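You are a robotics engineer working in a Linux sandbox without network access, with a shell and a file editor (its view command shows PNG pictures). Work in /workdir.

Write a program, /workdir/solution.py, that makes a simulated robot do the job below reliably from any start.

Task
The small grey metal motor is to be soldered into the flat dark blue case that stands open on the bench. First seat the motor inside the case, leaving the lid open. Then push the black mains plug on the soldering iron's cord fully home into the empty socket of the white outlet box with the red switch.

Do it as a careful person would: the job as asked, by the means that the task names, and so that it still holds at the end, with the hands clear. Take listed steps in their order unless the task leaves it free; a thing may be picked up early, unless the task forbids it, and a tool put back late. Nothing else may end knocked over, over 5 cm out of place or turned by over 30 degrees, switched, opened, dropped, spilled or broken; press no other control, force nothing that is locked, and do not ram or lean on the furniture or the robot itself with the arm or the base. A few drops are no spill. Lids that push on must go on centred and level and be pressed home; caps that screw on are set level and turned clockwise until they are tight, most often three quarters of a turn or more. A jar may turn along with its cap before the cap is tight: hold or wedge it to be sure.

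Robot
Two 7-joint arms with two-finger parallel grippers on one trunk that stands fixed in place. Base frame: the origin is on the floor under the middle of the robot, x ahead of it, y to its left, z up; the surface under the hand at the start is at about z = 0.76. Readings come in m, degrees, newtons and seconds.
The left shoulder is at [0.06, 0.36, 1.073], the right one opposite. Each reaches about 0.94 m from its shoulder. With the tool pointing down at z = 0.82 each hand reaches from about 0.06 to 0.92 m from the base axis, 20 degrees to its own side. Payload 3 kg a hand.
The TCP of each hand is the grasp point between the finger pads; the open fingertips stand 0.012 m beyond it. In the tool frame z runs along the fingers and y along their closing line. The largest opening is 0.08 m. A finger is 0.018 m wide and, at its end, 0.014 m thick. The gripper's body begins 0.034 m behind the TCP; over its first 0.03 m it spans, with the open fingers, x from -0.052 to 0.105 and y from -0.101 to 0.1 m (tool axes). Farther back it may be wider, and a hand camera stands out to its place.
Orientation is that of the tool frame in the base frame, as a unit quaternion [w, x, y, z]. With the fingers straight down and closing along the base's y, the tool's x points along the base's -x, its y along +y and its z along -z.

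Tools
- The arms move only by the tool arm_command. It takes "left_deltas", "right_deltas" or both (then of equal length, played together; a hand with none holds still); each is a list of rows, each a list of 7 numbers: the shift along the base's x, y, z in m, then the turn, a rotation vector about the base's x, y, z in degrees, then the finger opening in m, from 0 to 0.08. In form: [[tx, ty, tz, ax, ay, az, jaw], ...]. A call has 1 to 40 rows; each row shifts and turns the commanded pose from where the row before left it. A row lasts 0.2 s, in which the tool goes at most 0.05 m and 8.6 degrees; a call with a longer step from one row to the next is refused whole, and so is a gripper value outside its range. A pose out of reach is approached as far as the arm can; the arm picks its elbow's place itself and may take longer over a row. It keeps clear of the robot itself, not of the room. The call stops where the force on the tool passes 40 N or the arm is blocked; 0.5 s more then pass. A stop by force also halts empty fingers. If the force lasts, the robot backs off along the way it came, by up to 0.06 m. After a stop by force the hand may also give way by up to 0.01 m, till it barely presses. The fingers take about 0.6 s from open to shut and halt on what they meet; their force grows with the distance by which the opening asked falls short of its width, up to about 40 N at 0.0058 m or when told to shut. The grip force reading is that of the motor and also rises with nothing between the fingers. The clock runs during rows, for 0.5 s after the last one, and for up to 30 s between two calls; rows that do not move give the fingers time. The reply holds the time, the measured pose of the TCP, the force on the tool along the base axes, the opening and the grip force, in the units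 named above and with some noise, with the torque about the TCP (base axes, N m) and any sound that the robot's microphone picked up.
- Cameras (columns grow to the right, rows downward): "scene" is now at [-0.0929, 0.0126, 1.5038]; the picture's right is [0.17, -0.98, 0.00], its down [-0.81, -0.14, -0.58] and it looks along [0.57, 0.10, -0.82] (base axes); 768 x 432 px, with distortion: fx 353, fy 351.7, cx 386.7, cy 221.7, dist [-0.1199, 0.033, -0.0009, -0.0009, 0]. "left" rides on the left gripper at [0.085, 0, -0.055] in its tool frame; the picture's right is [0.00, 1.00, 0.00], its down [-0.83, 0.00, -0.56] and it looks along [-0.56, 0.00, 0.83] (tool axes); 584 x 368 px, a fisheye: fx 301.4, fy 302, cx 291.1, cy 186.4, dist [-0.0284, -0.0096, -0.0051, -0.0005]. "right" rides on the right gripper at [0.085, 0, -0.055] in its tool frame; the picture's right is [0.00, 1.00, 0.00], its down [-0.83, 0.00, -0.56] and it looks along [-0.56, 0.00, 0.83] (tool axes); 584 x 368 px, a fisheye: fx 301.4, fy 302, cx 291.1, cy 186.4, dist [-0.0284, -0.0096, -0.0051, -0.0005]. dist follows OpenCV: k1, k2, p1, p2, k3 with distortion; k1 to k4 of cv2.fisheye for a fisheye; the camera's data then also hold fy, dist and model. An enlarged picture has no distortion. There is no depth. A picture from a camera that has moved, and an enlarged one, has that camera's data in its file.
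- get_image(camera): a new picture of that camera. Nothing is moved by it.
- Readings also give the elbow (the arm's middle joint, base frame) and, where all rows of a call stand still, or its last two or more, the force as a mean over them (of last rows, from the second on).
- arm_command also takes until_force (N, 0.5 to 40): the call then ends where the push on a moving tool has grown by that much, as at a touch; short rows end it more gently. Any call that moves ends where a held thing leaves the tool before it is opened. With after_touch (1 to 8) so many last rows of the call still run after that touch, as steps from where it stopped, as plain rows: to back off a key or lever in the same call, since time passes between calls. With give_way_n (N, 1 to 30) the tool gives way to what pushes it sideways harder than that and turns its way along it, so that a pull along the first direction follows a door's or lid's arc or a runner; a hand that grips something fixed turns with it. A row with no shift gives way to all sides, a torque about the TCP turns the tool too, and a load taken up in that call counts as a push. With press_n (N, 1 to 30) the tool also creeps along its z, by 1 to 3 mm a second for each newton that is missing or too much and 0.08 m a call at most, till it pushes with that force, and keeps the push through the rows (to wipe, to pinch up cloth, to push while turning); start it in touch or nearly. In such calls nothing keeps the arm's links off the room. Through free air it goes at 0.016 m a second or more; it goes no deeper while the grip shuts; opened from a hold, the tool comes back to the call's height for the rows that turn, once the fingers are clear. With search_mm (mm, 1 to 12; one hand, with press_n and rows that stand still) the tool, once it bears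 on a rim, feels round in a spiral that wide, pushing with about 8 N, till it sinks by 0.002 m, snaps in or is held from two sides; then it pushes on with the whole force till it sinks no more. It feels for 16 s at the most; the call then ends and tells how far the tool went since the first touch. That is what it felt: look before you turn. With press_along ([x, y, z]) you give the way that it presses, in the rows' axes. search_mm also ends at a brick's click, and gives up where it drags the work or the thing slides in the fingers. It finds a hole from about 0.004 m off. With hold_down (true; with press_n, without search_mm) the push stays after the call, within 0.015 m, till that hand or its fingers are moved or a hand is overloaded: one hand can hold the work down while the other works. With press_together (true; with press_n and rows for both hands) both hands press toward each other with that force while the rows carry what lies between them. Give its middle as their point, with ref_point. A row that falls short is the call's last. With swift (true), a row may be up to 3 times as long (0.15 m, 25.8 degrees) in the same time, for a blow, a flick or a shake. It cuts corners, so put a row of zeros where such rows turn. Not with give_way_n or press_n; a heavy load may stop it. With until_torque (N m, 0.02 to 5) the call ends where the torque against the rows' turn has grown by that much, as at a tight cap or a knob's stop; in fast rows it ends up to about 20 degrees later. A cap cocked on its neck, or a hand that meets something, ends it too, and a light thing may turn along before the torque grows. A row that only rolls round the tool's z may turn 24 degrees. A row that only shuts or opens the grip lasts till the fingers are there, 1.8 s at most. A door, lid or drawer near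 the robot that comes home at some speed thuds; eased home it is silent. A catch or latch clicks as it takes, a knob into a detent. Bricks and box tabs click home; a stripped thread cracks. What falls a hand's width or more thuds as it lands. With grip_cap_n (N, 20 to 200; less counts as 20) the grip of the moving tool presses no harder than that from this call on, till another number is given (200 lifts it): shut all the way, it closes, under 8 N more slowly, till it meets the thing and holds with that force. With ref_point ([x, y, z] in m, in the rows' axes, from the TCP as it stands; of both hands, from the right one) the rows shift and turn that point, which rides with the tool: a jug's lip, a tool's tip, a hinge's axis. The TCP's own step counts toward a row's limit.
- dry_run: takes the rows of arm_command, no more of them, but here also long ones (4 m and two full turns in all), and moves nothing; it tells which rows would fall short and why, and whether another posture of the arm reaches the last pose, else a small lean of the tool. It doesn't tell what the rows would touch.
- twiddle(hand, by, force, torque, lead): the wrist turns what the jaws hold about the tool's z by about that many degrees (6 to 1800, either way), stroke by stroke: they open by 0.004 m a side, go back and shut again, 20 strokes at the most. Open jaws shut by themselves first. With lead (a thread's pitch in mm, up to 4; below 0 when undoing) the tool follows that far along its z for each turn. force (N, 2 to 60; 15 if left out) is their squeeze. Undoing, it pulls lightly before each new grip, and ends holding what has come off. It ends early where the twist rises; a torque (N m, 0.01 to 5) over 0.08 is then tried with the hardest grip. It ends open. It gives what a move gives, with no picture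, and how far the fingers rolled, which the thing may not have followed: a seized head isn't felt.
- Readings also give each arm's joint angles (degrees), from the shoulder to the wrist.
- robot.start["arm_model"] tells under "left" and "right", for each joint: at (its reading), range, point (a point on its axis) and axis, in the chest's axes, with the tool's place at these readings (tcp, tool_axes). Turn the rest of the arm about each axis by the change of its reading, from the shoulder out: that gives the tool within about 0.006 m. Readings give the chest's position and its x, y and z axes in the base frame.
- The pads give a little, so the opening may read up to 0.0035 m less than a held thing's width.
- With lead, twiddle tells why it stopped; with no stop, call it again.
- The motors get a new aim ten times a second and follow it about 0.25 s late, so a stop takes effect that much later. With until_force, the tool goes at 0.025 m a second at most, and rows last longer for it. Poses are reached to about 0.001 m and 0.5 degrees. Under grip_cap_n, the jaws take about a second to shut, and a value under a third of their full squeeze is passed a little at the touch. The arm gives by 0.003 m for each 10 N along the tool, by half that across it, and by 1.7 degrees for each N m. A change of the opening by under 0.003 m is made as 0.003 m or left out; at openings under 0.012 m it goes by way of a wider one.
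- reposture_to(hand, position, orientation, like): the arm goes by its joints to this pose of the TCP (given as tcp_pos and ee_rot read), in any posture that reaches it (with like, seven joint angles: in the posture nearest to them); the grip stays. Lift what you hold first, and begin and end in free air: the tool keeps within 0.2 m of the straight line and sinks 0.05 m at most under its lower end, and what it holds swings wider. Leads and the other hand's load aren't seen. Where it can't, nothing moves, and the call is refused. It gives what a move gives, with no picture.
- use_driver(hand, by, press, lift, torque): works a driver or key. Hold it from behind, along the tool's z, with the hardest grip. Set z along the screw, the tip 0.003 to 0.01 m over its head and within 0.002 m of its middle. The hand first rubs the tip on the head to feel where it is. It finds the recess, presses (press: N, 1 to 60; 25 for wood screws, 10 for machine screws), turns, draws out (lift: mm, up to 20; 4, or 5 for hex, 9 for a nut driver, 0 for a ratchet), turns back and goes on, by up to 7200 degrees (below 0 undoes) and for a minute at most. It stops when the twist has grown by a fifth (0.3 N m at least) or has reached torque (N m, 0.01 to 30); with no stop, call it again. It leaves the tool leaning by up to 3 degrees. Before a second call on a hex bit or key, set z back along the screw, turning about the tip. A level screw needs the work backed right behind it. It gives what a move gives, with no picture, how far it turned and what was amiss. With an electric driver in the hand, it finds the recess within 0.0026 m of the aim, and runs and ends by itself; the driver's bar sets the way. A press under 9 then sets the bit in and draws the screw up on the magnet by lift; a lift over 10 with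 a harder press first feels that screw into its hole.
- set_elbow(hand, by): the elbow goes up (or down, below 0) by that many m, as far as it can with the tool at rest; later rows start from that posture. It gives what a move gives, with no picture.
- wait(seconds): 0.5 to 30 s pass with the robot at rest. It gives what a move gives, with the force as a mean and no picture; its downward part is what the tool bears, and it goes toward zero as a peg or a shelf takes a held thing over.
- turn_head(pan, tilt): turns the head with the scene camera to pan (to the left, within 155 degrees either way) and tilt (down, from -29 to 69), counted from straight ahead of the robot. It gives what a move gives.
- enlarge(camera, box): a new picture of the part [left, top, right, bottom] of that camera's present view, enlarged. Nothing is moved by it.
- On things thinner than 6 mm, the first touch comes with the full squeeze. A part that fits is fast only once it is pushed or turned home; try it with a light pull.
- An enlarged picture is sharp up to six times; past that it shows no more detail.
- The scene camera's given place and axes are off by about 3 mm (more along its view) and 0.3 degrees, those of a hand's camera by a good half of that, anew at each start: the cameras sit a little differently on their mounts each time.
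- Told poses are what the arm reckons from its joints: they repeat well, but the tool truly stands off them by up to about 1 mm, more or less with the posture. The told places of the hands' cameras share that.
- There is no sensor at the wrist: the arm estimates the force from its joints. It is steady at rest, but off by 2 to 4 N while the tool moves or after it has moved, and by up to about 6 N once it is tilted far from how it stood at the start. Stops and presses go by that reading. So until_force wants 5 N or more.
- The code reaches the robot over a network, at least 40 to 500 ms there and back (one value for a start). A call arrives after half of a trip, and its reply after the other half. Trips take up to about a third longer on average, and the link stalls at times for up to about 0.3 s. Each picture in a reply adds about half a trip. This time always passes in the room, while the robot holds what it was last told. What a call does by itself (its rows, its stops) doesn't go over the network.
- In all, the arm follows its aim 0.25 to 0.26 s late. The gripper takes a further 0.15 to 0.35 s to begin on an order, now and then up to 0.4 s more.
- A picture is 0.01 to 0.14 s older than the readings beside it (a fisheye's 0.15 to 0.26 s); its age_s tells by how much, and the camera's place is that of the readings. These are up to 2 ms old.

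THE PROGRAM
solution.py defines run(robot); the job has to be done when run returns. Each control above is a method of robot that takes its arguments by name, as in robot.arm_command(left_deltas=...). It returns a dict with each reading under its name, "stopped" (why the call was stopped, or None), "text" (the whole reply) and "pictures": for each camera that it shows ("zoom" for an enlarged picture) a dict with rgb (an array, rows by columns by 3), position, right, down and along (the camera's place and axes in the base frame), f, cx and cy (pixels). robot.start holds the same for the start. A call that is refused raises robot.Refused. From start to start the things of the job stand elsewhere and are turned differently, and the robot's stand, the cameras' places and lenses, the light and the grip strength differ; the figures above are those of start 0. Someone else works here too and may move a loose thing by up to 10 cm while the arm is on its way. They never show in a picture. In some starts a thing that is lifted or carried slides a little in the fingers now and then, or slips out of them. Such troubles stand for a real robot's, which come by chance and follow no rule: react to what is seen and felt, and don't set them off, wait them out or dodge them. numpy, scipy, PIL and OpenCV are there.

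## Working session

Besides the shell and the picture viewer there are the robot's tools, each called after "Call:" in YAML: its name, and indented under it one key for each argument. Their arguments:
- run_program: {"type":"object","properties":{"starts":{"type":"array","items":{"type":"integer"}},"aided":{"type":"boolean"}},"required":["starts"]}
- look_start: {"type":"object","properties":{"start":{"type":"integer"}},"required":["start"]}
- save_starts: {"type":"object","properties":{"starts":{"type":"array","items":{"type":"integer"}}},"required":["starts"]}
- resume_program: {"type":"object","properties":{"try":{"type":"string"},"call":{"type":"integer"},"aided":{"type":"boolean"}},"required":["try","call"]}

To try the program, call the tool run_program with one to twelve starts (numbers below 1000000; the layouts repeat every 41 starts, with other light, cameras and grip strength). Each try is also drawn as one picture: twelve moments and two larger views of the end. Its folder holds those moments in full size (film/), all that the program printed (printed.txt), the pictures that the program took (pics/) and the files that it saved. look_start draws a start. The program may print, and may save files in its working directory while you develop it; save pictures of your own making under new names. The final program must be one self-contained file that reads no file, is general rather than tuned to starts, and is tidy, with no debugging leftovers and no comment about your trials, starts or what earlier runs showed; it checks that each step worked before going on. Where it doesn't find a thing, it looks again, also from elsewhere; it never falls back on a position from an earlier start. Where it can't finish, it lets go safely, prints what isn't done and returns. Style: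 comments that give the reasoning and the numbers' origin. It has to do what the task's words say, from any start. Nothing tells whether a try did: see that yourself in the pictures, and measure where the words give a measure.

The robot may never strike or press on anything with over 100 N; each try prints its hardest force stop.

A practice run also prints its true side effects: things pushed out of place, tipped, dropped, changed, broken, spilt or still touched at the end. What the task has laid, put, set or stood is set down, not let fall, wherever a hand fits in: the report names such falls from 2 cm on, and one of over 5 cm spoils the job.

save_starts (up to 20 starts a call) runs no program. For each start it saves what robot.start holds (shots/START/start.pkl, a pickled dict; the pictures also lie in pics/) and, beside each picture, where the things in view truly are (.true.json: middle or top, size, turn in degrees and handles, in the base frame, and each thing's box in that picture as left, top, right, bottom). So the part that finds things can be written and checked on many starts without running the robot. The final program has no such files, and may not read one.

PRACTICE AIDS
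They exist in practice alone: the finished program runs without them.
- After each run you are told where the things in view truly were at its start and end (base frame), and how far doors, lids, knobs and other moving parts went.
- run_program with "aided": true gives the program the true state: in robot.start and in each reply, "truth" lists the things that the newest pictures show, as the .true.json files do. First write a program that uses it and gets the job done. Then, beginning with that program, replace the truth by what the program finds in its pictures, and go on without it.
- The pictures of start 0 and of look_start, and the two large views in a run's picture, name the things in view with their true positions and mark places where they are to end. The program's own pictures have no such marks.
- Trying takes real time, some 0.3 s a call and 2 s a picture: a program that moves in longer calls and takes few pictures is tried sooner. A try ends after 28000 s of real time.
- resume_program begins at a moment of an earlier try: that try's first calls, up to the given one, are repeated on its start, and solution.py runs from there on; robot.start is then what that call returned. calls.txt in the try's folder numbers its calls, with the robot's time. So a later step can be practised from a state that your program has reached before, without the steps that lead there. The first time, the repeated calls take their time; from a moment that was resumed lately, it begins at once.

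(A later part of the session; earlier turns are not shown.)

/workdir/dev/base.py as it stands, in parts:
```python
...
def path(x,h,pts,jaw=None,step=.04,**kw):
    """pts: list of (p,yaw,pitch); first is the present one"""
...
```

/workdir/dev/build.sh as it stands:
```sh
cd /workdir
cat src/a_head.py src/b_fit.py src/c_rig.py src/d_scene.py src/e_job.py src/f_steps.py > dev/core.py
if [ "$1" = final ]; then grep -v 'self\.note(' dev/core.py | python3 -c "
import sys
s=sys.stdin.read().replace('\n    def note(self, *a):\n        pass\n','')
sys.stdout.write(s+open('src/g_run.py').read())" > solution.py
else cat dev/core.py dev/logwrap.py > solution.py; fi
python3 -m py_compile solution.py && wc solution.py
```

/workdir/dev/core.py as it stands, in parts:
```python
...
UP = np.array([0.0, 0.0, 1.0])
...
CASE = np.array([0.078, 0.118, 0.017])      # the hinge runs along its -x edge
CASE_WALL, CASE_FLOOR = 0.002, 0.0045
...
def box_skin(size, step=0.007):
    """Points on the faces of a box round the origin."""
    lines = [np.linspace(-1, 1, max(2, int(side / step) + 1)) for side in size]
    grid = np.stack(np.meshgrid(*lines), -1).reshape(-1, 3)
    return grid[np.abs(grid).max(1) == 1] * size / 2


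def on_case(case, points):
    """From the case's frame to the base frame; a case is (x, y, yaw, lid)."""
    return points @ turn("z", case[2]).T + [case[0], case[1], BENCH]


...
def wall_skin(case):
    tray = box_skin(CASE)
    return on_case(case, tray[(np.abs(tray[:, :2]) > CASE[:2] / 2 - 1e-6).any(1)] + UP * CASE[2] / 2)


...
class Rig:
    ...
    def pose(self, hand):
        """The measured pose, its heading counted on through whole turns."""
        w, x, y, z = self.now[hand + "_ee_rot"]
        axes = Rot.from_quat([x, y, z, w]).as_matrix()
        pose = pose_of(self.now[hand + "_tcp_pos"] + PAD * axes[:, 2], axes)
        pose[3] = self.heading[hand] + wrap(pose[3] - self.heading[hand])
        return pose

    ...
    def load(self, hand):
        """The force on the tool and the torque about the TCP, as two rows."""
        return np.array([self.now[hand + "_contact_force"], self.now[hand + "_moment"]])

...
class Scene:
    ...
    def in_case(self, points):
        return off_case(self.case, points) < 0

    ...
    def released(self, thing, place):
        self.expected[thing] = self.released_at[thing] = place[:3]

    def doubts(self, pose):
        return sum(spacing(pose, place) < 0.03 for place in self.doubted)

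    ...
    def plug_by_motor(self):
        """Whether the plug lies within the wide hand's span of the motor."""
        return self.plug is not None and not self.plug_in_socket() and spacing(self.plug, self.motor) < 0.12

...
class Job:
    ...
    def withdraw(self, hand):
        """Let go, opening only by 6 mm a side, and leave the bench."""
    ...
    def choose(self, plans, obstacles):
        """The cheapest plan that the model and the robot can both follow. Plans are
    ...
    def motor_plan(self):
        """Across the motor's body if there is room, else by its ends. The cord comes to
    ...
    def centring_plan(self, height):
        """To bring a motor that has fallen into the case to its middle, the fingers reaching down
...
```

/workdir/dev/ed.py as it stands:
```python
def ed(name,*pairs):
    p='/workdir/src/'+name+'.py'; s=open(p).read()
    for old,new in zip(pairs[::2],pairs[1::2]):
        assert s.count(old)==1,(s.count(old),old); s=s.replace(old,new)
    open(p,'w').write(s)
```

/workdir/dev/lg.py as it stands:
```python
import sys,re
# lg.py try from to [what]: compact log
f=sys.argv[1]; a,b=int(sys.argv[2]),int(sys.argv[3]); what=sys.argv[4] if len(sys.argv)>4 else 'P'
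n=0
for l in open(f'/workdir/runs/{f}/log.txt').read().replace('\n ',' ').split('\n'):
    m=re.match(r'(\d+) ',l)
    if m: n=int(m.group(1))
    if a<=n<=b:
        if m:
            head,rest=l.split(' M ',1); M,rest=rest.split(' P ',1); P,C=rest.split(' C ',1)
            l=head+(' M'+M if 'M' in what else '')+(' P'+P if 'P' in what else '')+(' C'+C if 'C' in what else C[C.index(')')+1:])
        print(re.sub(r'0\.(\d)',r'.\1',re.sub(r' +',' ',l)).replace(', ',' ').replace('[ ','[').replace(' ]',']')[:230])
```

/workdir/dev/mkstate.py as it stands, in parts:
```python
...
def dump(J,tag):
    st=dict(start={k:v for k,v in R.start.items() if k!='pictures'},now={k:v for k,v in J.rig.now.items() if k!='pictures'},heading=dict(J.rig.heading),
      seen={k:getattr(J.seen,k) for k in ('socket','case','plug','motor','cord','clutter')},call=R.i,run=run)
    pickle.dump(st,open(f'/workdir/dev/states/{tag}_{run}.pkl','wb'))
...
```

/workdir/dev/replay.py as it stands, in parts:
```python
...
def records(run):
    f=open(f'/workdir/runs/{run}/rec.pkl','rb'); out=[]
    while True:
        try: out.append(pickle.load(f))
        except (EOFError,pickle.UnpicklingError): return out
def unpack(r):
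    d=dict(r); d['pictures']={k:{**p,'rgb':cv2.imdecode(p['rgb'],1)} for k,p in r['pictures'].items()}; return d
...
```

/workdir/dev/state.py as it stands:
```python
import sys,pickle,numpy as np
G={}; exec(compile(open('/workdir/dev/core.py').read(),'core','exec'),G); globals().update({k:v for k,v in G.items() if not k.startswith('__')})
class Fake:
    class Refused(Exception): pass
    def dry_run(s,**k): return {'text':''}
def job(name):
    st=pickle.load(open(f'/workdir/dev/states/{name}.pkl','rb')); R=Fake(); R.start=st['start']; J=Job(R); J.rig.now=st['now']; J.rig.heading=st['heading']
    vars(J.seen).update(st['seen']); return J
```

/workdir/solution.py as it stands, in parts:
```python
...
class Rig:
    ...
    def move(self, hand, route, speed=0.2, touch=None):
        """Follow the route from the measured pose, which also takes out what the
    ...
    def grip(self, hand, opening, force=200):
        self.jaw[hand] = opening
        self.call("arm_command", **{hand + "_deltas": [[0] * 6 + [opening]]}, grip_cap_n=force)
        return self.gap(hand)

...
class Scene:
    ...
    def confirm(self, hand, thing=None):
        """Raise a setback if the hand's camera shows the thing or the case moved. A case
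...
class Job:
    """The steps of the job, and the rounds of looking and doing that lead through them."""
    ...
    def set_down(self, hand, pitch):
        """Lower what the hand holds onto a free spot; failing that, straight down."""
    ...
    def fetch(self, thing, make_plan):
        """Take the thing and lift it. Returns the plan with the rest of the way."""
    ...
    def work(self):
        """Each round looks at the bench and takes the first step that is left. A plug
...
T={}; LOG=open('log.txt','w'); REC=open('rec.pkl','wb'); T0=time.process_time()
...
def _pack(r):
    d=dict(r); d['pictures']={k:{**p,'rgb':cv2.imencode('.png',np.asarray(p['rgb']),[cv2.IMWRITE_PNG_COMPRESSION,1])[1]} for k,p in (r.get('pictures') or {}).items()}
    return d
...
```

Call:
resume_program:
  try: "053_start144"
  call: 45
  aided: true

```text
start 144: the program ran to its end; ended at 294 s after 153 calls; force stops 0; side effects: none; picture: runs/058_start144/film.png
truly, at the start (base frame, m): small motor middle [0.698, 0.089, 0.771], turned 115.0 degrees; flat bit case middle [0.694, -0.017, 0.768], turned -146.0 degrees; soldering iron plug middle [0.654, 0.091, 0.781], turned -17.0 degrees; socket middle [0.885, 0.04, 0.79], turned -90.0 degrees; soldering iron cord middle [0.595, 0.283, 0.764]; large screwdriver middle [0.71, 0.335, 0.771], turned -15.0 degrees; nipper handle middle [0.715, 0.34, 0.778], turned to 29.8 degrees (shut 0.0, open 30.0); small screwdriver middle [0.733, 0.292, 0.767], turned -18.0 degrees; wire nippers middle [0.708, 0.387, 0.767], turned 5.0 degrees; red test probe middle [0.77, 0.368, 0.77], turned -137.0 degrees; old toothbrush middle [0.793, 0.354, 0.767], turned -37.0 degrees; black test probe middle [0.759,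 0.439, 0.766], turned 10.0 degrees; bit case lid middle [0.73, 0.008, 0.816], turned to 95.0 degrees (shut 0.0, open 95.0); white solvent dish middle [0.59, -0.29, 0.777], turned -90.0 degrees; red meter plug middle [0.781, 0.492, 0.793], turned -87.0 degrees; blue bottle cap middle [0.75, -0.295, 0.871], turned -90.0 degrees
truly, at the end (base frame, m): small motor middle [0.701, -0.006, 0.775], turned -63.0 degrees; flat bit case middle [0.707, 0.001, 0.768], turned -161.0 degrees; soldering iron plug middle [0.602, 0.159, 0.781], turned -21.0 degrees; socket middle [0.885, 0.04, 0.79], turned -90.0 degrees; blue bottle cap middle [0.75, -0.295, 0.871], turned -90.0 degrees; soldering iron cord middle [0.584, 0.292, 0.764]; steel parts dish middle [0.67, -0.18, 0.77], turned -90.0 degrees; large screwdriver middle [0.71, 0.335, 0.771], turned -15.0 degrees; white solvent dish middle [0.59, -0.29, 0.777], turned -90.0 degrees; nipper handle middle [0.715, 0.34, 0.778], turned to 29.8 degrees (shut 0.0, open 30.0); alcohol bottle middle [0.75, -0.295, 0.818], turned -90.0 degrees; small screwdriver middle [0.733, 0.292, 0.767], turned -18.0 degrees; wire nippers middle [0.708, 0.387, 0.767], turned 5.0 degrees; bit case lid middle [0.748, 0.015, 0.816], turned to 94.4 degrees (shut 0.0, open 95.0); spliced stiff wire middle [0.772, -0.194, 0.763], turned -82.0 degrees; red test probe middle [0.77, 0.368, 0.77], turned -137.0 degrees
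truly, parts that move: nipper handle turns from 0 (shut) to 30 (open) degrees: 29.8 at the start, 29.8 to 29.8 on the way, 29.8 at the end; bit case lid turns from 0 (shut) to 95 (open) degrees: 95 at the start, 94.3 to 95 on the way, 94.4 at the end; tweezer leaf turns from 0 (shut) to 3 (open) degrees: 3.2 at the start, 3.2 to 3.2 on the way, 3.2 at the end; bench outlet switch turns from -12 (shut) to 12 (open) degrees: -12 at the start, -12 to -12 on the way, -12 at the end
Setback: the fingers met something above the motor
Setback: the fingers met something above the motor
motor done
```

```bash
cd /workdir && python3 dev/lg.py 058_start144 0 153 MC | cut -c1-200
```

```text
2 7.5 r [.3598 -.5606 1.0797] [-114.9 -2.1 -0.] [1.1 .9 2.2] .08 M([.705 .019 .775] -63.0 147) C([.704 -.003 .768] -16.0) 94.3 
4 74.3 l [.3597 .5604 1.0806] [114.7 -2.1 -.2] [-.1 -2.4 -.8] .08 M([.705 .019 .775] -63.0 147) C([.704 -.003 .768] -16.0) 94.3 
# find_socket [7.8 -.3 .0] yaw -.2 .3s
9 79.8 l [.6127 .2498 1.0494] [9.4 .2 .3] [-.5 -.8 .6] .08 M([.705 .019 .775] -63.0 147) C([.704 -.003 .768] -16.0) 94.3 
11 83.8 r [.6127 -.1698 1.0494] [-9.1 .1 .1] [.2 1.3 -.2] .08 M([.705 .019 .775] -63.0 147) C([.704 -.003 .768] -16.0) 94.3 
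# best_fit case at [.704 -.002 199.531] match .68 seen 1.968 n3 err [-.4 1.2] yaw -.5 lid 94.4/94.3 2.9s
# best_fit plug at [.654 .092 .791] match .84 seen .480 n3 err [.1 .8 .8] yaw .7 tilt -1,-1/1 2.2s
# best_fit motor at [.703 .024 .775] match .69 seen .304 n3 err [-.7 1.2 -.3] yaw -.2 tilt -2/147 .5s
# survey missing None socket [-.3 .4 .0] yaw -.2 | M [-.7 1.2 -.3] yaw -.2 tilt -2/147 | P [.1 .8 .8] yaw .7 tilt -1,-1/1 | clutter 4921 cord 2047 8.7s
# survey ended 9.1s
25 98.7 r [.3599 -.5609 1.0811] [-1.152e+02 -1.990e+01 1.000e-01] [.3 1.5 .9] .08 M([.705 .019 .775] -63.0 147) C([.704 -.003 .768] -16.0) 94.3 
27 102.5 l [.36 .5599 1.0803] [115. -2.4 -.3] [-1.7 -1.8 -1.8] .08 M([.705 .019 .775] -63.0 147) C([.704 -.003 .768] -16.0) 94.3 
# choose left 3.36 .04119844546230172 [20. 15.] [20. 15.] aside None .6s
# choose left 3.36 .04119844546230172 [20. 15.] [20. 15.] aside None .6s
30 11.0 l [.6689 .0068 .9104] [19.5 14.9 -0.] [-1.3 -1.6 -2.7] .08 M([.705 .019 .775] -63.0 147) C([.704 -.003 .768] -16.0) 94.3 
# check motor match .73 seen .106 shift 1.7 known-err [-.7 1.2 -.3] yaw -.2 tilt -2/147
# best_fit motor at [.703 .024 .775] match .67 seen .410 n4 err [-.7 1.8 -.4] yaw -1.0 tilt -1/147 .2s
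# choose left 3.27 .041076131324607475 [20. 15.] [20. 15.] aside None .6s
34 113.8 l [.6692 .0092 .8606] [19.5 15.4 -.2] [-1.3 -1.6 -1.4] .041 M([.705 .019 .775] -63.0 147) C([.704 -.003 .768] -16.0) 94.3 
35 115.4 l [.6922 .0164 .8057] [19.6 15.2 .4] [.7 -3.2 .1] .041 M([.705 .019 .775] -63.0 147) C([.704 -.003 .768] -16.0) 94.3 
# check motor match .00 seen .000 shift .5 known-err [-.7 1.8 -.4] yaw -1.0 tilt -1/147
# check case match .95 seen .294 shift .9 known-err [-.4 1.2] yaw -.5 lid 94.4/94.3
37 117.8 l [.702 .019 .7871] [19.6 14.9 .1] [-.5 -2.1 1.3] .041 M([.708 .019 .775] -63.0 149) C([.707 -.003 .768] -16.0) 94.3 stopped in row 6 (left hand): the force 
# seat_motor [] SETBACK the fingers met something above the motor
38 12.2 l [.6661 .0062 .9088] [19.6 14.9 -.1] [-1.3 -2.4 -1.4] .041 M([.707 .02 .775] -63.0 150) C([.706 -.003 .768] -16.0) 94.3 
40 124.3 l [.6044 .2503 1.0495] [90. -.3 0.] [-2. -1.9 -.7] .08 M([.707 .02 .775] -63.0 150) C([.706 -.003 .768] -16.0) 94.3 
42 128.3 r [.6048 -.1701 1.0501] [-89.8 .2 .2] [.2 1.6 .2] .08 M([.707 .02 .775] -63.0 150) C([.706 -.003 .768] -16.0) 94.3 
# best_fit case at [.706 -.002 199.538] match .67 seen 1.920 n3 err [-.2 1.3] yaw -.5 lid 94.5/94.3 2.8s
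# best_fit plug at [.654 .092 .791] match .84 seen .482 n3 err [.1 .7 .7] yaw .8 tilt -1,-1/1 2.3s
# best_fit motor at [.705 .024 .775] match .65 seen .304 n3 err [-.2 .4 -.3] yaw -.1 tilt -2/150 .6s
# survey missing None socket [-.3 .4 .0] yaw -.2 | M [-.2 .4 -.3] yaw -.1 tilt -2/150 | P [.1 .7 .7] yaw .8 tilt -1,-1/1 | clutter 4916 cord 1929 7.1s
# survey ended 7.1s
54 14.9 l [.36 .5603 1.0805] [115. -19.6 .2] [-.3 -2.5 -1.4] .08 M([.707 .02 .775] -63.0 150) C([.706 -.003 .768] -16.0) 94.3 
56 144.9 r [.3603 -.5597 1.0797] [-115.1 -2.3 -.2] [-.4 .3 1.] .08 M([.707 .02 .775] -63.0 150) C([.706 -.003 .768] -16.0) 94.3 
# choose left 3.43 .0412098175787872 [200. -20.] [200. -20.] aside None .5s
# choose left 3.89 .056 [253. 58.] [253. 58.] aside 55 .2s
59 153.9 l [.6296 .1005 .9108] [2.53e+02 5.78e+01 -1.00e-01] [1.3 -4.3 1.1] .08 M([.707 .02 .775] -63.0 150) C([.706 -.003 .768] -16.0) 94.3 
# check plug match .97 seen .152 shift 3.2 known-err [.1 .7 .7] yaw .8 tilt -1,-1/1
# best_fit plug at [.655 .091 .791] match .87 seen .634 n4 err [1.2 .0 .2] yaw .5 tilt -2,-1/1 .1s
# choose left 3.81 .056 [252. 58.] [252. 58.] aside 55 .2s
63 156.5 l [.6319 .0992 .8787] [252.5 57.8 -0.] [-.2 -4.6 -.9] .056 M([.707 .02 .775] -63.0 150) C([.706 -.003 .768] -16.0) 94.3 
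64 158.1 l [.6547 .0914 .8247] [252.1 58.3 0.] [.9 -4.2 -.5] .056 M([.707 .02 .775] -63.0 150) C([.706 -.003 .768] -16.0) 94.3 
# check plug match .98 seen .150 shift 1.9 known-err [1.2 .0 .2] yaw .5 tilt -2,-1/1
# check case match .61 seen .546 shift 3.7 known-err [-.2 1.3] yaw -.5 lid 94.5/94.3
66 16.2 l [.6557 .0918 .7945] [252.7 57.7 .3] [-.8 -4.6 0.] .056 M([.707 .02 .775] -63.0 150) C([.706 -.003 .768] -16.0) 94.3 
67 161.9 l [.6557 .0917 .7946] [252.8 57.7 .3] [-.8 -4.5 0.] .0339 M([.707 .02 .775] -63.0 150) C([.706 -.003 .768] -16.0) 94.3 
68 163.7 l [.632 .0993 .8799] [2.523e+02 5.790e+01 -2.000e-01] [2. -4.2 -.6] .0339 M([.707 .02 .775] -63.0 150) C([.706 -.003 .768] -16.0) 94.3 
# choose left -3.78 .0 False [252. 55.] aside None .2s
70 171.7 l [.6025 .1596 .8193] [252.4 55.3 .3] [.1 -3.9 -.9] .0339 M([.707 .02 .775] -63.0 150) C([.706 -.003 .768] -16.0) 94.3 
71 174.0 l [.6023 .1602 .7945] [252.3 55.2 .3] [.5 -4.4 -.1] .0339 M([.707 .02 .775] -63.0 150) C([.706 -.003 .768] -16.0) 94.3 stopped in row 9 (left hand): the force 
72 175.1 l [.6021 .1592 .7945] [252.3 55.2 .3] [.7 -4.3 -.3] .047 M([.707 .02 .775] -63.0 150) C([.706 -.003 .768] -16.0) 94.3 
73 177.3 l [.6015 .1592 .9105] [252.4 55.1 .3] [1. -3.2 -.8] .047 M([.707 .02 .775] -63.0 150) C([.706 -.003 .768] -16.0) 94.3 
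# set_down ended 1.8s
# seat_motor ended 3.8s
75 185.4 l [.6043 .2504 1.0496] [90. -.1 -.2] [-2. -1.2 -.5] .08 M([.707 .02 .775] -63.0 150) C([.706 -.003 .768] -16.0) 94.3 
77 189.4 r [.6048 -.1689 1.0504] [-9.2 0. -.2] [-.6 1.1 .8] .08 M([.707 .02 .775] -63.0 150) C([.706 -.003 .768] -16.0) 94.3 
# best_fit case at [.706 -.002 199.451] match .68 seen 1.914 n3 err [-.1 .9] yaw -.5 lid 95.0/94.3 2.3s
# best_fit plug at [.602 .16 .791] match .84 seen .474 n3 err [.2 .8 .4] yaw -.3 tilt -0,-0/1 1.8s
# best_fit motor at [.705 .024 .775] match .67 seen .304 n3 err [-.1 .7 -.3] yaw .0 tilt -2/150 .4s
# survey missing None socket [-.3 .4 .0] yaw -.2 | M [-.1 .7 -.3] yaw .0 tilt -2/150 | P [.2 .8 .4] yaw -.3 tilt -0,-0/1 | clutter 5044 cord 1957 5.5s
# survey ended 5.5s
89 20.5 r [.3602 -.5603 1.0799] [-114.7 -2.1 .2] [1.3 -.2 2.] .08 M([.707 .02 .775] -63.0 150) C([.706 -.003 .768] -16.0) 94.3 
91 204.4 l [.3602 .5608 1.0795] [115. -19.9 .2] [-.9 -2.9 .1] .08 M([.707 .02 .775] -63.0 150) C([.706 -.003 .768] -16.0) 94.3 
# choose left 3.22 .04124223233394097 [199. -20.] [199. -20.] aside None .9s
# choose left 3.22 .04124223233394097 [199. -20.] [199. -20.] aside None 1.0s
94 212.7 l [.6711 .0086 .9099] [1.996e+02 -2.000e+01 1.000e-01] [-1.9 -1.7 -.4] .08 M([.707 .02 .775] -63.0 150) C([.706 -.003 .768] -16.0) 94.3 
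# check motor match .82 seen .108 shift 4.1 known-err [-.1 .7 -.3] yaw .0 tilt -2/150
# best_fit motor at [.706 .023 .774] match .72 seen .412 n4 err [.9 -.8 -1.0] yaw .3 tilt -1/150 .2s
# choose left 3.10 .041238393269526046 [199. -20.] [199. -20.] aside None 1.2s
98 217.2 l [.6731 .0056 .8603] [1.996e+02 -2.000e+01 1.000e-01] [.7 -2.8 .4] .041 M([.707 .02 .775] -63.0 150) C([.706 -.003 .768] -16.0) 94.3 
99 219.0 l [.6951 .0164 .807] [1.99e+02 -1.99e+01 1.00e-01] [-.6 -1.2 .5] .041 M([.707 .02 .775] -63.0 150) C([.706 -.003 .768] -16.0) 94.3 
# check motor match .81 seen .106 shift 7.1 known-err [.9 -.8 -1.0] yaw .3 tilt -1/150
# check case match .62 seen .384 shift 5.0 known-err [-.1 .9] yaw -.5 lid 95.0/94.3
101 221.5 l [.7053 .019 .7849] [199.6 -20. -.5] [-.4 -3. -.4] .041 M([.71 .021 .775] -63.0 149) C([.708 .0 .768] -16.0) 94.3 stopped in row 7 (left hand): the force 
# seat_motor [] SETBACK the fingers met something above the motor
102 223.9 l [.6695 .0045 .9101] [199.6 -2.1 -.4] [-.3 -.8 -1.4] .041 M([.71 .021 .775] -63.0 149) C([.708 .0 .768] -16.0) 94.3 
104 229.5 l [.6055 .2512 1.0502] [9.1 -.1 .1] [-.1 -.7 .9] .08 M([.71 .021 .775] -63.0 149) C([.708 .0 .768] -16.0) 94.3 
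106 233.4 r [.6048 -.1686 1.0497] [-9.2 .1 .1] [-.5 .6 .1] .08 M([.71 .021 .775] -63.0 149) C([.708 .0 .768] -16.0) 94.3 
# best_fit case at [.707 .0 199.31] match .68 seen 1.914 n3 err [-.6 .3] yaw -.7 lid 95.0/94.3 2.2s
# best_fit plug at [.602 .16 .791] match .85 seen .474 n3 err [.2 .5 .4] yaw -.4 tilt -0,-0/1 2.0s
# best_fit motor at [.707 .025 .775] match .68 seen .302 n3 err [-1.0 .9 -.2] yaw .5 tilt -2/149 .5s
# survey missing None socket [-.3 .4 .0] yaw -.2 | M [-1.0 .9 -.2] yaw .5 tilt -2/149 | P [.2 .5 .4] yaw -.4 tilt -0,-0/1 | clutter 5004 cord 2102 5.9s
# survey ended 5.9s
118 245.0 r [.3598 -.5606 1.0802] [-114.6 -19.9 -.2] [.6 -.9 .5] .08 M([.71 .021 .775] -63.0 149) C([.708 .0 .768] -16.0) 94.3 
120 248.7 l [.3601 .5599 1.0803] [114.7 -19.9 -0.] [-1.1 -2.6 -.4] .08 M([.71 .021 .775] -63.0 149) C([.708 .0 .768] -16.0) 94.3 
# choose left 3.27 .041312033208925854 [19. 45.] [19. 45.] aside None 1.2s
# choose left 3.27 .041312033208925854 [19. 45.] [19. 45.] aside None 1.3s
123 258.8 l [.6738 .0087 .9099] [19.6 45. -.3] [.1 -.4 -.7] .08 M([.71 .021 .775] -63.0 149) C([.708 .0 .768] -16.0) 94.3 
# check motor match .78 seen .108 shift 1.1 known-err [-1.0 .9 -.2] yaw .5 tilt -2/149
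# best_fit motor at [.707 .026 .775] match .68 seen .412 n4 err [-1.0 1.1 -.3] yaw -.8 tilt -1/149 .1s
# choose left 3.15 .041117515236688634 [19. 45.] [19. 45.] aside None 1.0s
127 262.7 l [.674 .0093 .8629] [19.1 45.2 .3] [-.2 -2.5 -.9] .041 M([.71 .021 .775] -63.0 149) C([.708 .0 .768] -16.0) 94.3 
128 264.3 l [.6968 .0188 .8075] [19.3 44.6 0.] [-.4 -1.8 -1.1] .041 M([.71 .021 .775] -63.0 149) C([.708 .0 .768] -16.0) 94.3 
# check motor match .68 seen .108 shift 2.5 known-err [-1.0 1.1 -.3] yaw -.8 tilt -1/149
# check case match .63 seen .552 shift 1.3 known-err [-.6 .3] yaw -.7 lid 95.0/94.3
130 266.4 l [.708 .0218 .7804] [19.3 45.1 -0.] [-.4 -1.6 -1.] .041 M([.709 .021 .775] -63.0 149) C([.707 .001 .768] -161.0) 94.3 
131 267.6 l [.708 .0217 .7804] [19.3 45.1 -0.] [-.4 -1.8 -1.1] .0339 M([.707 .022 .774] -63.0 141) C([.707 .001 .768] -161.0) 94.3 
132 268.8 l [.6967 .0181 .8073] [19.2 45.1 -.1] [.6 -1.1 -1.4] .0339 M([.696 .018 .801] -63.0 141) C([.707 .001 .768] -161.0) 94.3 
133 269.9 l [.6931 -.0077 .8074] [19.7 45. -0.] [-.2 -1.2 -2.4] .0339 M([.693 -.007 .801] -62.0 141) C([.707 .001 .768] -161.0) 94.3 
# check case match .61 seen .576 shift 1.8 known-err [.4 -.7] yaw .3 lid 95.0/94.3
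135 271.3 l [.6931 -.009 .8079] [19.2 45.1 -.1] [.1 -1.9 -2.] .0339 M([.693 -.009 .802] -63.0 141) C([.707 .001 .768] -161.0) 94.3 
# check case match .62 seen .588 shift 1.6 known-err [.4 -.7] yaw .3 lid 95.0/94.3
137 273.9 l [.7054 -.0042 .7804] [19.2 45. -.2] [-1.7 -1.7 2.7] .0339 M([.705 -.004 .774] -63.0 142) C([.707 .001 .768] -161.0) 94.3 
138 275.4 l [.7054 -.004 .7803] [19.2 44.9 -.1] [-.6 -1.6 -1.1] .0458 M([.701 -.006 .775] -63.0 116) C([.707 .001 .768] -161.0) 94.4 
139 277.8 l [.6702 -.0173 .909] [19.7 45.2 .3] [-.1 -2.5 -1.9] .0458 M([.701 -.006 .775] -63.0 116) C([.707 .001 .768] -161.0) 94.4 
# seat_motor ended 5.7s
141 282.8 l [.6043 .2495 1.0494] [89.8 -.2 -.2] [-.4 -2.5 .5] .08 M([.701 -.006 .775] -63.0 116) C([.707 .001 .768] -161.0) 94.4 
143 286.7 r [.6047 -.169 1.0496] [-9.2 -.1 .1] [-1.1 0. -.4] .08 M([.701 -.006 .775] -63.0 116) C([.707 .001 .768] -161.0) 94.4 
# best_fit case at [.707 .001 199.11] match .67 seen 1.914 n3 err [.3 .2] yaw .1 lid 94.9/94.4 2.6s
# best_fit plug at [.602 .16 .791] match .85 seen .472 n3 err [.0 .5 .4] yaw -.4 tilt 0,-0/1 2.0s
# best_fit motor at [.698 -.001 .775] match .60 seen .304 n3 err [-1.0 1.0 -.1] yaw -.5 tilt -1/116 .5s
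# survey missing None socket [-.3 .4 .0] yaw -.2 | M [-1.0 1.0 -.1] yaw -.5 tilt -1/116 | P [.0 .5 .4] yaw -.4 tilt 0,-0/1 | clutter 4963 cord 2011 6.3s
# survey ended 6.3s
```

View /workdir/runs/058_start144/film.png

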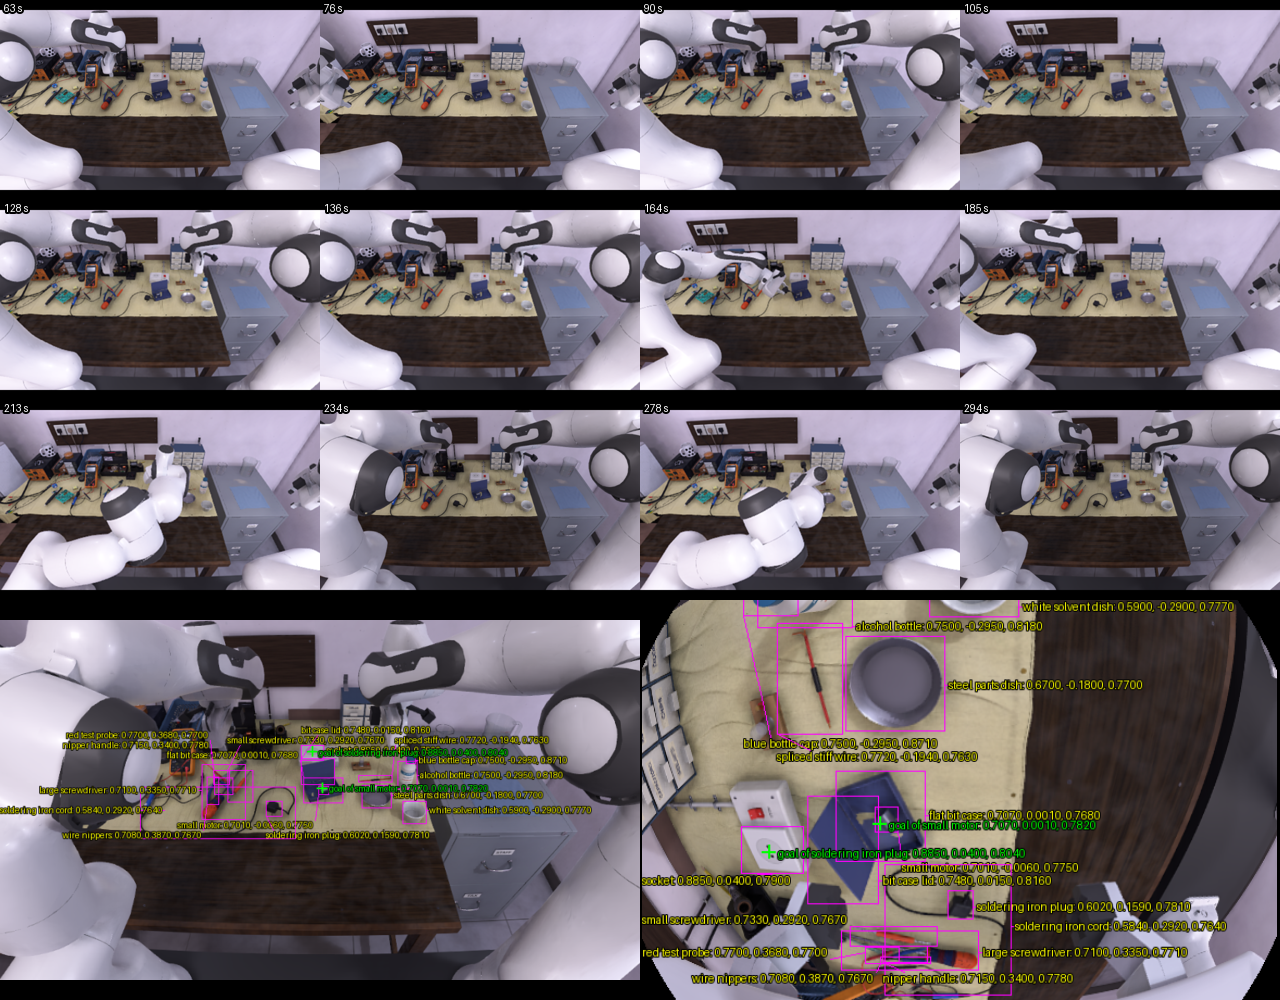

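```bash
cd /workdir && cat /tmp/v.py 2>/dev/null | head -30; python3 - <<'E'
import json,glob
f=sorted(glob.glob('shots/144/pics/*.true.json'))[1]
d=json.load(open(f))
d=d if isinstance(d,list) else d.get('things',d)
for t in d:
    if t['name'] in('small motor','flat bit case','bit case lid'): print(t)
E
```

```text
import sys; sys.path.insert(0,'/workdir/dev')
from replay import *
R=records(sys.argv[1]); ims=[]
for n in map(int,sys.argv[2:]):
    p=list(unpack(R[n][2])['pictures'].values())[0]
    ims.append(cv2.resize(p['rgb'][...,::-1],(440,330)))
while len(ims)%3: ims.append(ims[0]*0)
cv2.imwrite('/tmp/a.png',np.vstack([np.hstack(ims[i:i+3]) for i in range(0,len(ims),3)]))
{'name': 'small motor', 'centre': [0.698, 0.089, 0.771], 'size': [0.034, 0.021, 0.021], 'yaw': 115.0, 'tilt': 38, 'foot_top_z': [0.756, 0.785], 'box': [427, 197, 445, 213]}
{'name': 'flat bit case', 'centre': [0.694, -0.017, 0.768], 'size': [0.078, 0.118, 0.017], 'yaw': -146.0, 'tilt': 0, 'foot_top_z': [0.76, 0.777], 'box': [340, 168, 422, 236]}
{'name': 'bit case lid', 'centre': [0.73, 0.008, 0.816], 'handles': [[0.733, 0.009, 0.855]], 'moves': 'turns', 'axis': [-0.56, 0.83, 0.0], 'pivot': [0.726, 0.005, 0.777], 'now': 95.0, 'shut_open': [0.0, 95.0], 'box': [362, 205, 441, 273]}
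```

```bash
cd /workdir && python3 - <<'E'
import sys; sys.path.insert(0,'/workdir/dev')
from replay import *
R=records('058_start144'); ims=[]
for n in (32,96,100,125):
    print(n,R[n][0])
    p=list(unpack(R[n][2])['pictures'].values())[0]
    ims.append(cv2.resize(p['rgb'][...,::-1],(640,480)))
cv2.imwrite('/tmp/a.png',np.vstack([np.hstack(ims[i:i+2]) for i in range(0,len(ims),2)]))
for n in (37,101): print(R[n][2]['text'][:900])
E
```

```text
32 enlarge
96 enlarge
100 get_image
125 enlarge
clock: 117.8
left_tcp_pos: [0.701, 0.0186, 0.791]
left_ee_rot: [-0.023, 0.977, 0.169, 0.128]
left_contact_force: [-0.5, -2.1, 1.3]
left_moment: [0.24, -0.03, 0.05]
left_finger_gap: 0.041
left_gripper_force: 0.0
left_joint angles: [15.6, 51.0, 16.3, 88.2, -39.8, 37.8, -104.5]
left_elbow: [0.338, 0.2581, 1.21]
right_tcp_pos: [0.3593, -0.5616, 1.0851]
right_ee_rot: [0.147, -0.528, 0.831, 0.091]
right_contact_force: [0.6, 0.5, 1.5]
right_moment: [0.15, 0.38, 0.17]
right_finger_gap: 0.08
right_gripper_force: 0.1
right_joint angles: [10.4, -46.4, -46.8, 147.2, -12.8, 69.1, -86.1]
right_elbow: [-0.1161, -0.453, 1.332]
left joints allow a turn about the tool's z of: [110.0, -270.0]
chest position: [-0.0004, -0.0, 1.0731]
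chest axes: [[1.0, 0.0, 0.0001], [0.0, 1.0, 0.0], [-0.0001, 0.0, 1.0]]
head pan, tilt: [0.0, 46.0]
stopped in row 6 (left hand): the force on the tool changed by as much as was 
clock: 221.5
left_tcp_pos: [0.704, 0.0185, 0.7887]
left_ee_rot: [0.17, -0.167, 0.971, 0.034]
left_contact_force: [-0.4, -3.0, -0.4]
left_moment: [0.23, -0.08, 0.21]
left_finger_gap: 0.041
left_gripper_force: 0.0
left_joint angles: [-102.6, -76.2, 119.0, 87.1, 63.5, 44.2, 23.2]
left_elbow: [0.2002, 0.0671, 1.1103]
right_tcp_pos: [0.3594, -0.5617, 1.0839]
right_ee_rot: [0.148, -0.531, 0.829, 0.093]
right_contact_force: [0.5, -0.7, 1.2]
right_moment: [0.38, 0.21, 0.11]
right_finger_gap: 0.08
right_gripper_force: 0.1
right_joint angles: [10.6, -46.4, -47.3, 147.2, -12.9, 69.1, -86.6]
right_elbow: [-0.1159, -0.4549, 1.331]
left joints allow a turn about the tool's z of: [270.0, -100.0]
chest position: [-0.0003, -0.0, 1.0731]
chest axes: [[1.0, 0.0, 0.0], [0.0, 1.0, 0.0], [0.0, 0.0, 1.0]]
head pan, tilt: [0.0, 46.0]
stopped in row 7 (left hand): the force on the tool changed by as much as was 
```

View /tmp/a.png

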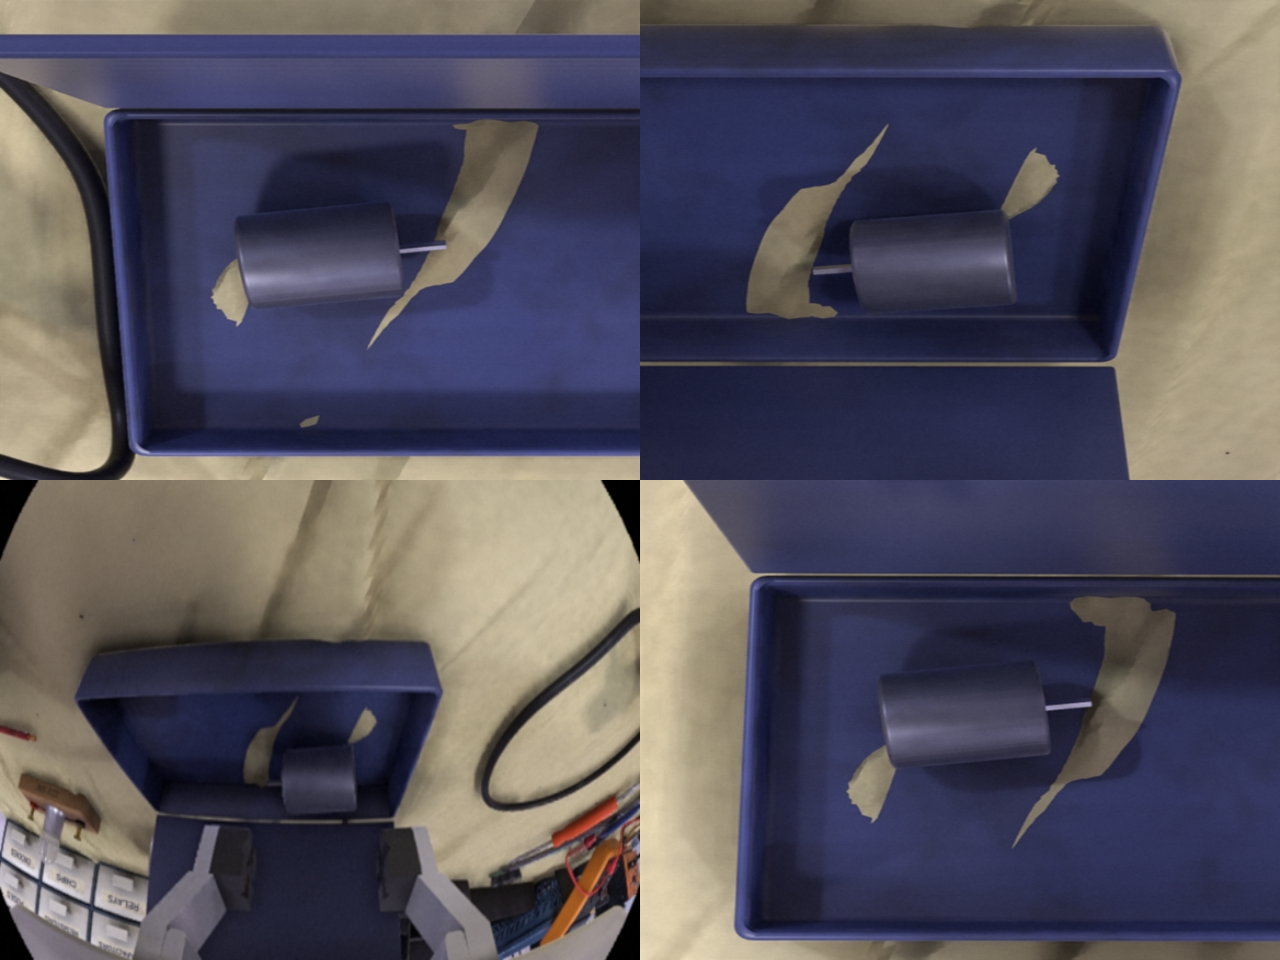

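```bash
cd /workdir && cat dev/t_incase.py && python3 - <<'E'
import sys; sys.path.insert(0,'/workdir/dev')
from ed import ed
ed('a_head','''def wall_skin(case):
    tray = box_skin(CASE)
    return on_case(case, tray[(np.abs(tray[:, :2]) > CASE[:2] / 2 - 1e-6).any(1)] + UP * CASE[2] / 2)
''','''def wall_skin(case, inset=0.0):
    size = CASE - 2 * inset * (1 - UP)
    tray = box_skin(size)
    return on_case(case, tray[(np.abs(tray[:, :2]) > size[:2] / 2 - 1e-6).any(1)] + UP * CASE[2] / 2)
''')
ed('f_steps','''        if self.seen.in_case(motor) and (plan := self.centring_plan(CASE_FLOOR)):
            return plan
''','''        if self.seen.in_case(motor):
            return self.centring_plan(CASE_FLOOR)
''','''        is turned; their 18 mm let them be 6 mm off its middle. The narrowest hold is the best."""
        motor, case, obstacles, plans = self.seen.motor, self.seen.case, self.seen.obstacles("plug"), []
''','''        is turned; their 18 mm let them be 6 mm off its middle. The narrowest hold is the best."""
        motor, case, plans = self.seen.motor, self.seen.case, []
        inside = wall_skin(case, CASE_WALL + 0.002)     # the case is placed to about 2 mm
        obstacles = np.r_[self.seen.obstacles("plug"), inside]
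''','''        return self.choose(plans, self.seen.obstacles("plug", "clutter")) or self.choose(plans, obstacles)
''','''        return self.choose(plans, np.r_[obstacles, self.seen.clutter]) or self.choose(plans, obstacles)
''','''        if self.seen.plug_by_motor() and self.seen.doubts(self.seen.motor):
''','''        if self.seen.plug_by_motor() and self.seen.doubts(self.seen.motor) and not fell_in:
''','''        if self.seen.in_case(self.seen.motor) and self.motor_plan() is None:
''','''        fell_in = self.seen.in_case(self.seen.motor)
        if fell_in and self.motor_plan() is None:
''','''        self.seen.released("motor", self.rig.pose(plan.hand))
        self.withdraw(plan.hand)
''','''        self.failed_grasps.pop()
        self.seen.released("motor", self.rig.pose(plan.hand))
        self.withdraw(plan.hand)
''','''        print("Not done, as last seen: "''','''        if self.rakings_left < 0:
            left[self.rake_motor] = "the motor fell into the case and wasn't set down"
        print("Not done, as last seen: "''')
E
bash dev/build.sh && time python3 dev/t_incase.py 100 1 2>&1 | tail -12
```

```text
# motors lying anywhere in the case: is there a plan?
import sys,os,time; sys.path.insert(0,'/workdir/dev')
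from state import *
from multiprocessing import Pool
names=sorted(f[:-4] for f in os.listdir('/workdir/dev/states') if f.startswith('m_'))
seen_l={}; 
for n in names: seen_l.setdefault(int(n.split('start')[1])%41,n)
names=list(seen_l.values())
def motor_at(case,rng):
    yaw=rng.choice([rng.uniform(0,360),90*rng.integers(4)+rng.normal()*3])
    pts=np.concatenate(convex_parts('motor',np.array([[0,0,0,yaw,0,0.]])),1)[0][:,:2]
    lo,hi=-CASE[:2]/2+CASE_WALL-pts.min(0),CASE[:2]/2-CASE_WALL-pts.max(0)
    p=np.clip(rng.uniform(lo-(hi-lo)*.3,hi+(hi-lo)*.3),lo,hi)
    return np.r_[on_case(case,np.r_[p,CASE_FLOOR+MOTOR_RADIUS]),case[2]+yaw,0,0],np.r_[p*1e3,yaw].round().astype(int)
def one(a):
    i,n=a; J=job(n); rng=np.random.default_rng(i+int(sys.argv[2])); out=[]
    for k in range(int(sys.argv[1])):
        J.seen.motor,rel=motor_at(J.seen.case,rng); t=time.time()
        p=J.motor_plan(); kind='-' if p is None else 'D' if p.aside is None else 'A'
        if p is None and True: kind='R' if J.centring_plan(CASE[2]) else '-'
        out.append((kind,rel.tolist(),time.time()-t))
    return n,J.seen.case,out
if __name__=='__main__':
    import collections; C=collections.Counter(); T=[]
    for n,c,out in Pool(2).imap(one,list(enumerate(names))):
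        C.update(o[0] for o in out); T+=[o[2] for o in out]
        if len(sys.argv)>3: print(n[6:],c[:3].round(2).tolist(),''.join(o[0] for o in out),[o[1] for o in out if o[0]=='-'],flush=True)
    print(C,'time',np.mean(T).round(1),np.max(T).round(1))
  1968  12892 106385 solution.py
Still running in the background as job /tmp/bash_jobs.1000/301390a5ec63 (pid 3735).
```

```bash
kill -- -$(cat /tmp/bash_jobs.1000/301390a5ec63/pid); cd /workdir && cp dev/final_053.py solution.py; ls dev/states | grep -c '^m_'; time timeout 560 python3 dev/t_incase.py 4 1 v 2>&1 | tail -32 | cut -c1-160
```

```text
32
start9 [0.71, 0.07, 12.55] RDRR []
start25 [0.59, 0.18, 241.98] DRDD []
start26 [0.6, -0.03, 15.87] DDRR []
start29 [0.61, -0.06, 78.92] RDDD []
start27 [0.61, 0.11, 227.19] DDDD []
start55 [0.67, -0.2, 231.78] DDDD []
start64 [0.8, 0.05, 66.18] RRDR []
start65 [0.66, 0.21, 329.19] DDDD []
start56 [0.65, -0.1, 240.95] RDDR []
start41 [0.64, 0.04, 267.12] DDDD []
start42 [0.61, 0.09, 198.35] DDDD []
start43 [0.6, -0.04, 354.82] RDDD []
start45 [0.67, -0.04, 314.16] DDDR []
start46 [0.6, 0.11, 98.44] DDDR []
start47 [0.67, -0.02, 55.31] DDDD []
start48 [0.54, 0.11, 115.55] DDDR []
start51 [0.65, 0.0, 276.89] RDDD []
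start53 [0.61, -0.06, 66.97] DDDD []
start54 [0.57, 0.02, 64.06] RDRD []
start57 [0.63, 0.02, 307.65] DDDD []
start59 [0.66, 0.03, 183.19] DRDR []
start60 [0.55, -0.1, 244.02] DDRD []
start21 [0.69, -0.02, 214.19] RDRR []
start52 [0.64, 0.15, 269.09] DDDD []
start61 [0.55, 0.13, 84.01] DRDD []
start63 [0.69, -0.11, 235.73] DDDD []
start69 [0.54, -0.18, 200.3] DDRD []
start116 [0.75, 0.13, 296.12] DRRD []
start17 [0.74, -0.16, 167.33] DRDD []
start38 [0.7, 0.03, -40.93] RDDD []
Counter({'D': 89, 'R': 31}) time 1.9 6.1
real	1m54.527s
user	3m40.893s
sys	0m0.832s
```

```bash
cd /workdir && cat > dev/exp8.py <<'E'
def run(robot):
    pickle.dump(('start',{},_pack(robot.start)),REC)
    for t in robot.start.get('truth',[]): T[t['name']]=t
    J=Job(robot); rng=np.random.default_rng(int(abs(robot.start['left_tcp_pos'][0])*1e4)); real=J.seat_motor; state=[0]
    def seat():
        if state[0]: return real()
        plan=J.fetch('motor',J.motor_plan)
        if plan.aside is not None: return J.set_down(plan.hand,plan.aside)
        hand,(_,end,near,place,_,back)=plan.hand,plan.legs[3].route
        J.rig.move(hand,plan.legs[2].route[1:],0.15); J.rig.move(hand,[end,near,near],0.08); J.seen.confirm(hand)
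        c=J.seen.case; to=on_case(c,np.array([rng.uniform(0.008,0.024),rng.choice([-1,1])*rng.uniform(0.034,0.044),0.038]))
        p=np.r_[to,near[3:]]; J.rig.move(hand,[p,p],0.05); J.rig.grip(hand,0.04); state[0]=1
        J.carried=None; J.seen.released('motor',p); J.withdraw(hand); print('released off-centre')
    def stop(): raise KeyboardInterrupt
    J.plug_in=stop; J.seat_motor=seat
    rake=J.rake_motor
    def rk(): print('rake'); return rake()
    J.rake_motor=rk
    try: J.work()
    except KeyboardInterrupt: print('motor done')
    except Exception: print('CRASH',traceback.format_exc()[-600:])
E
bash dev/build.sh && cat dev/exp8.py >> solution.py && python3 -m py_compile solution.py
```

```text
  1968  12892 106385 solution.py
```

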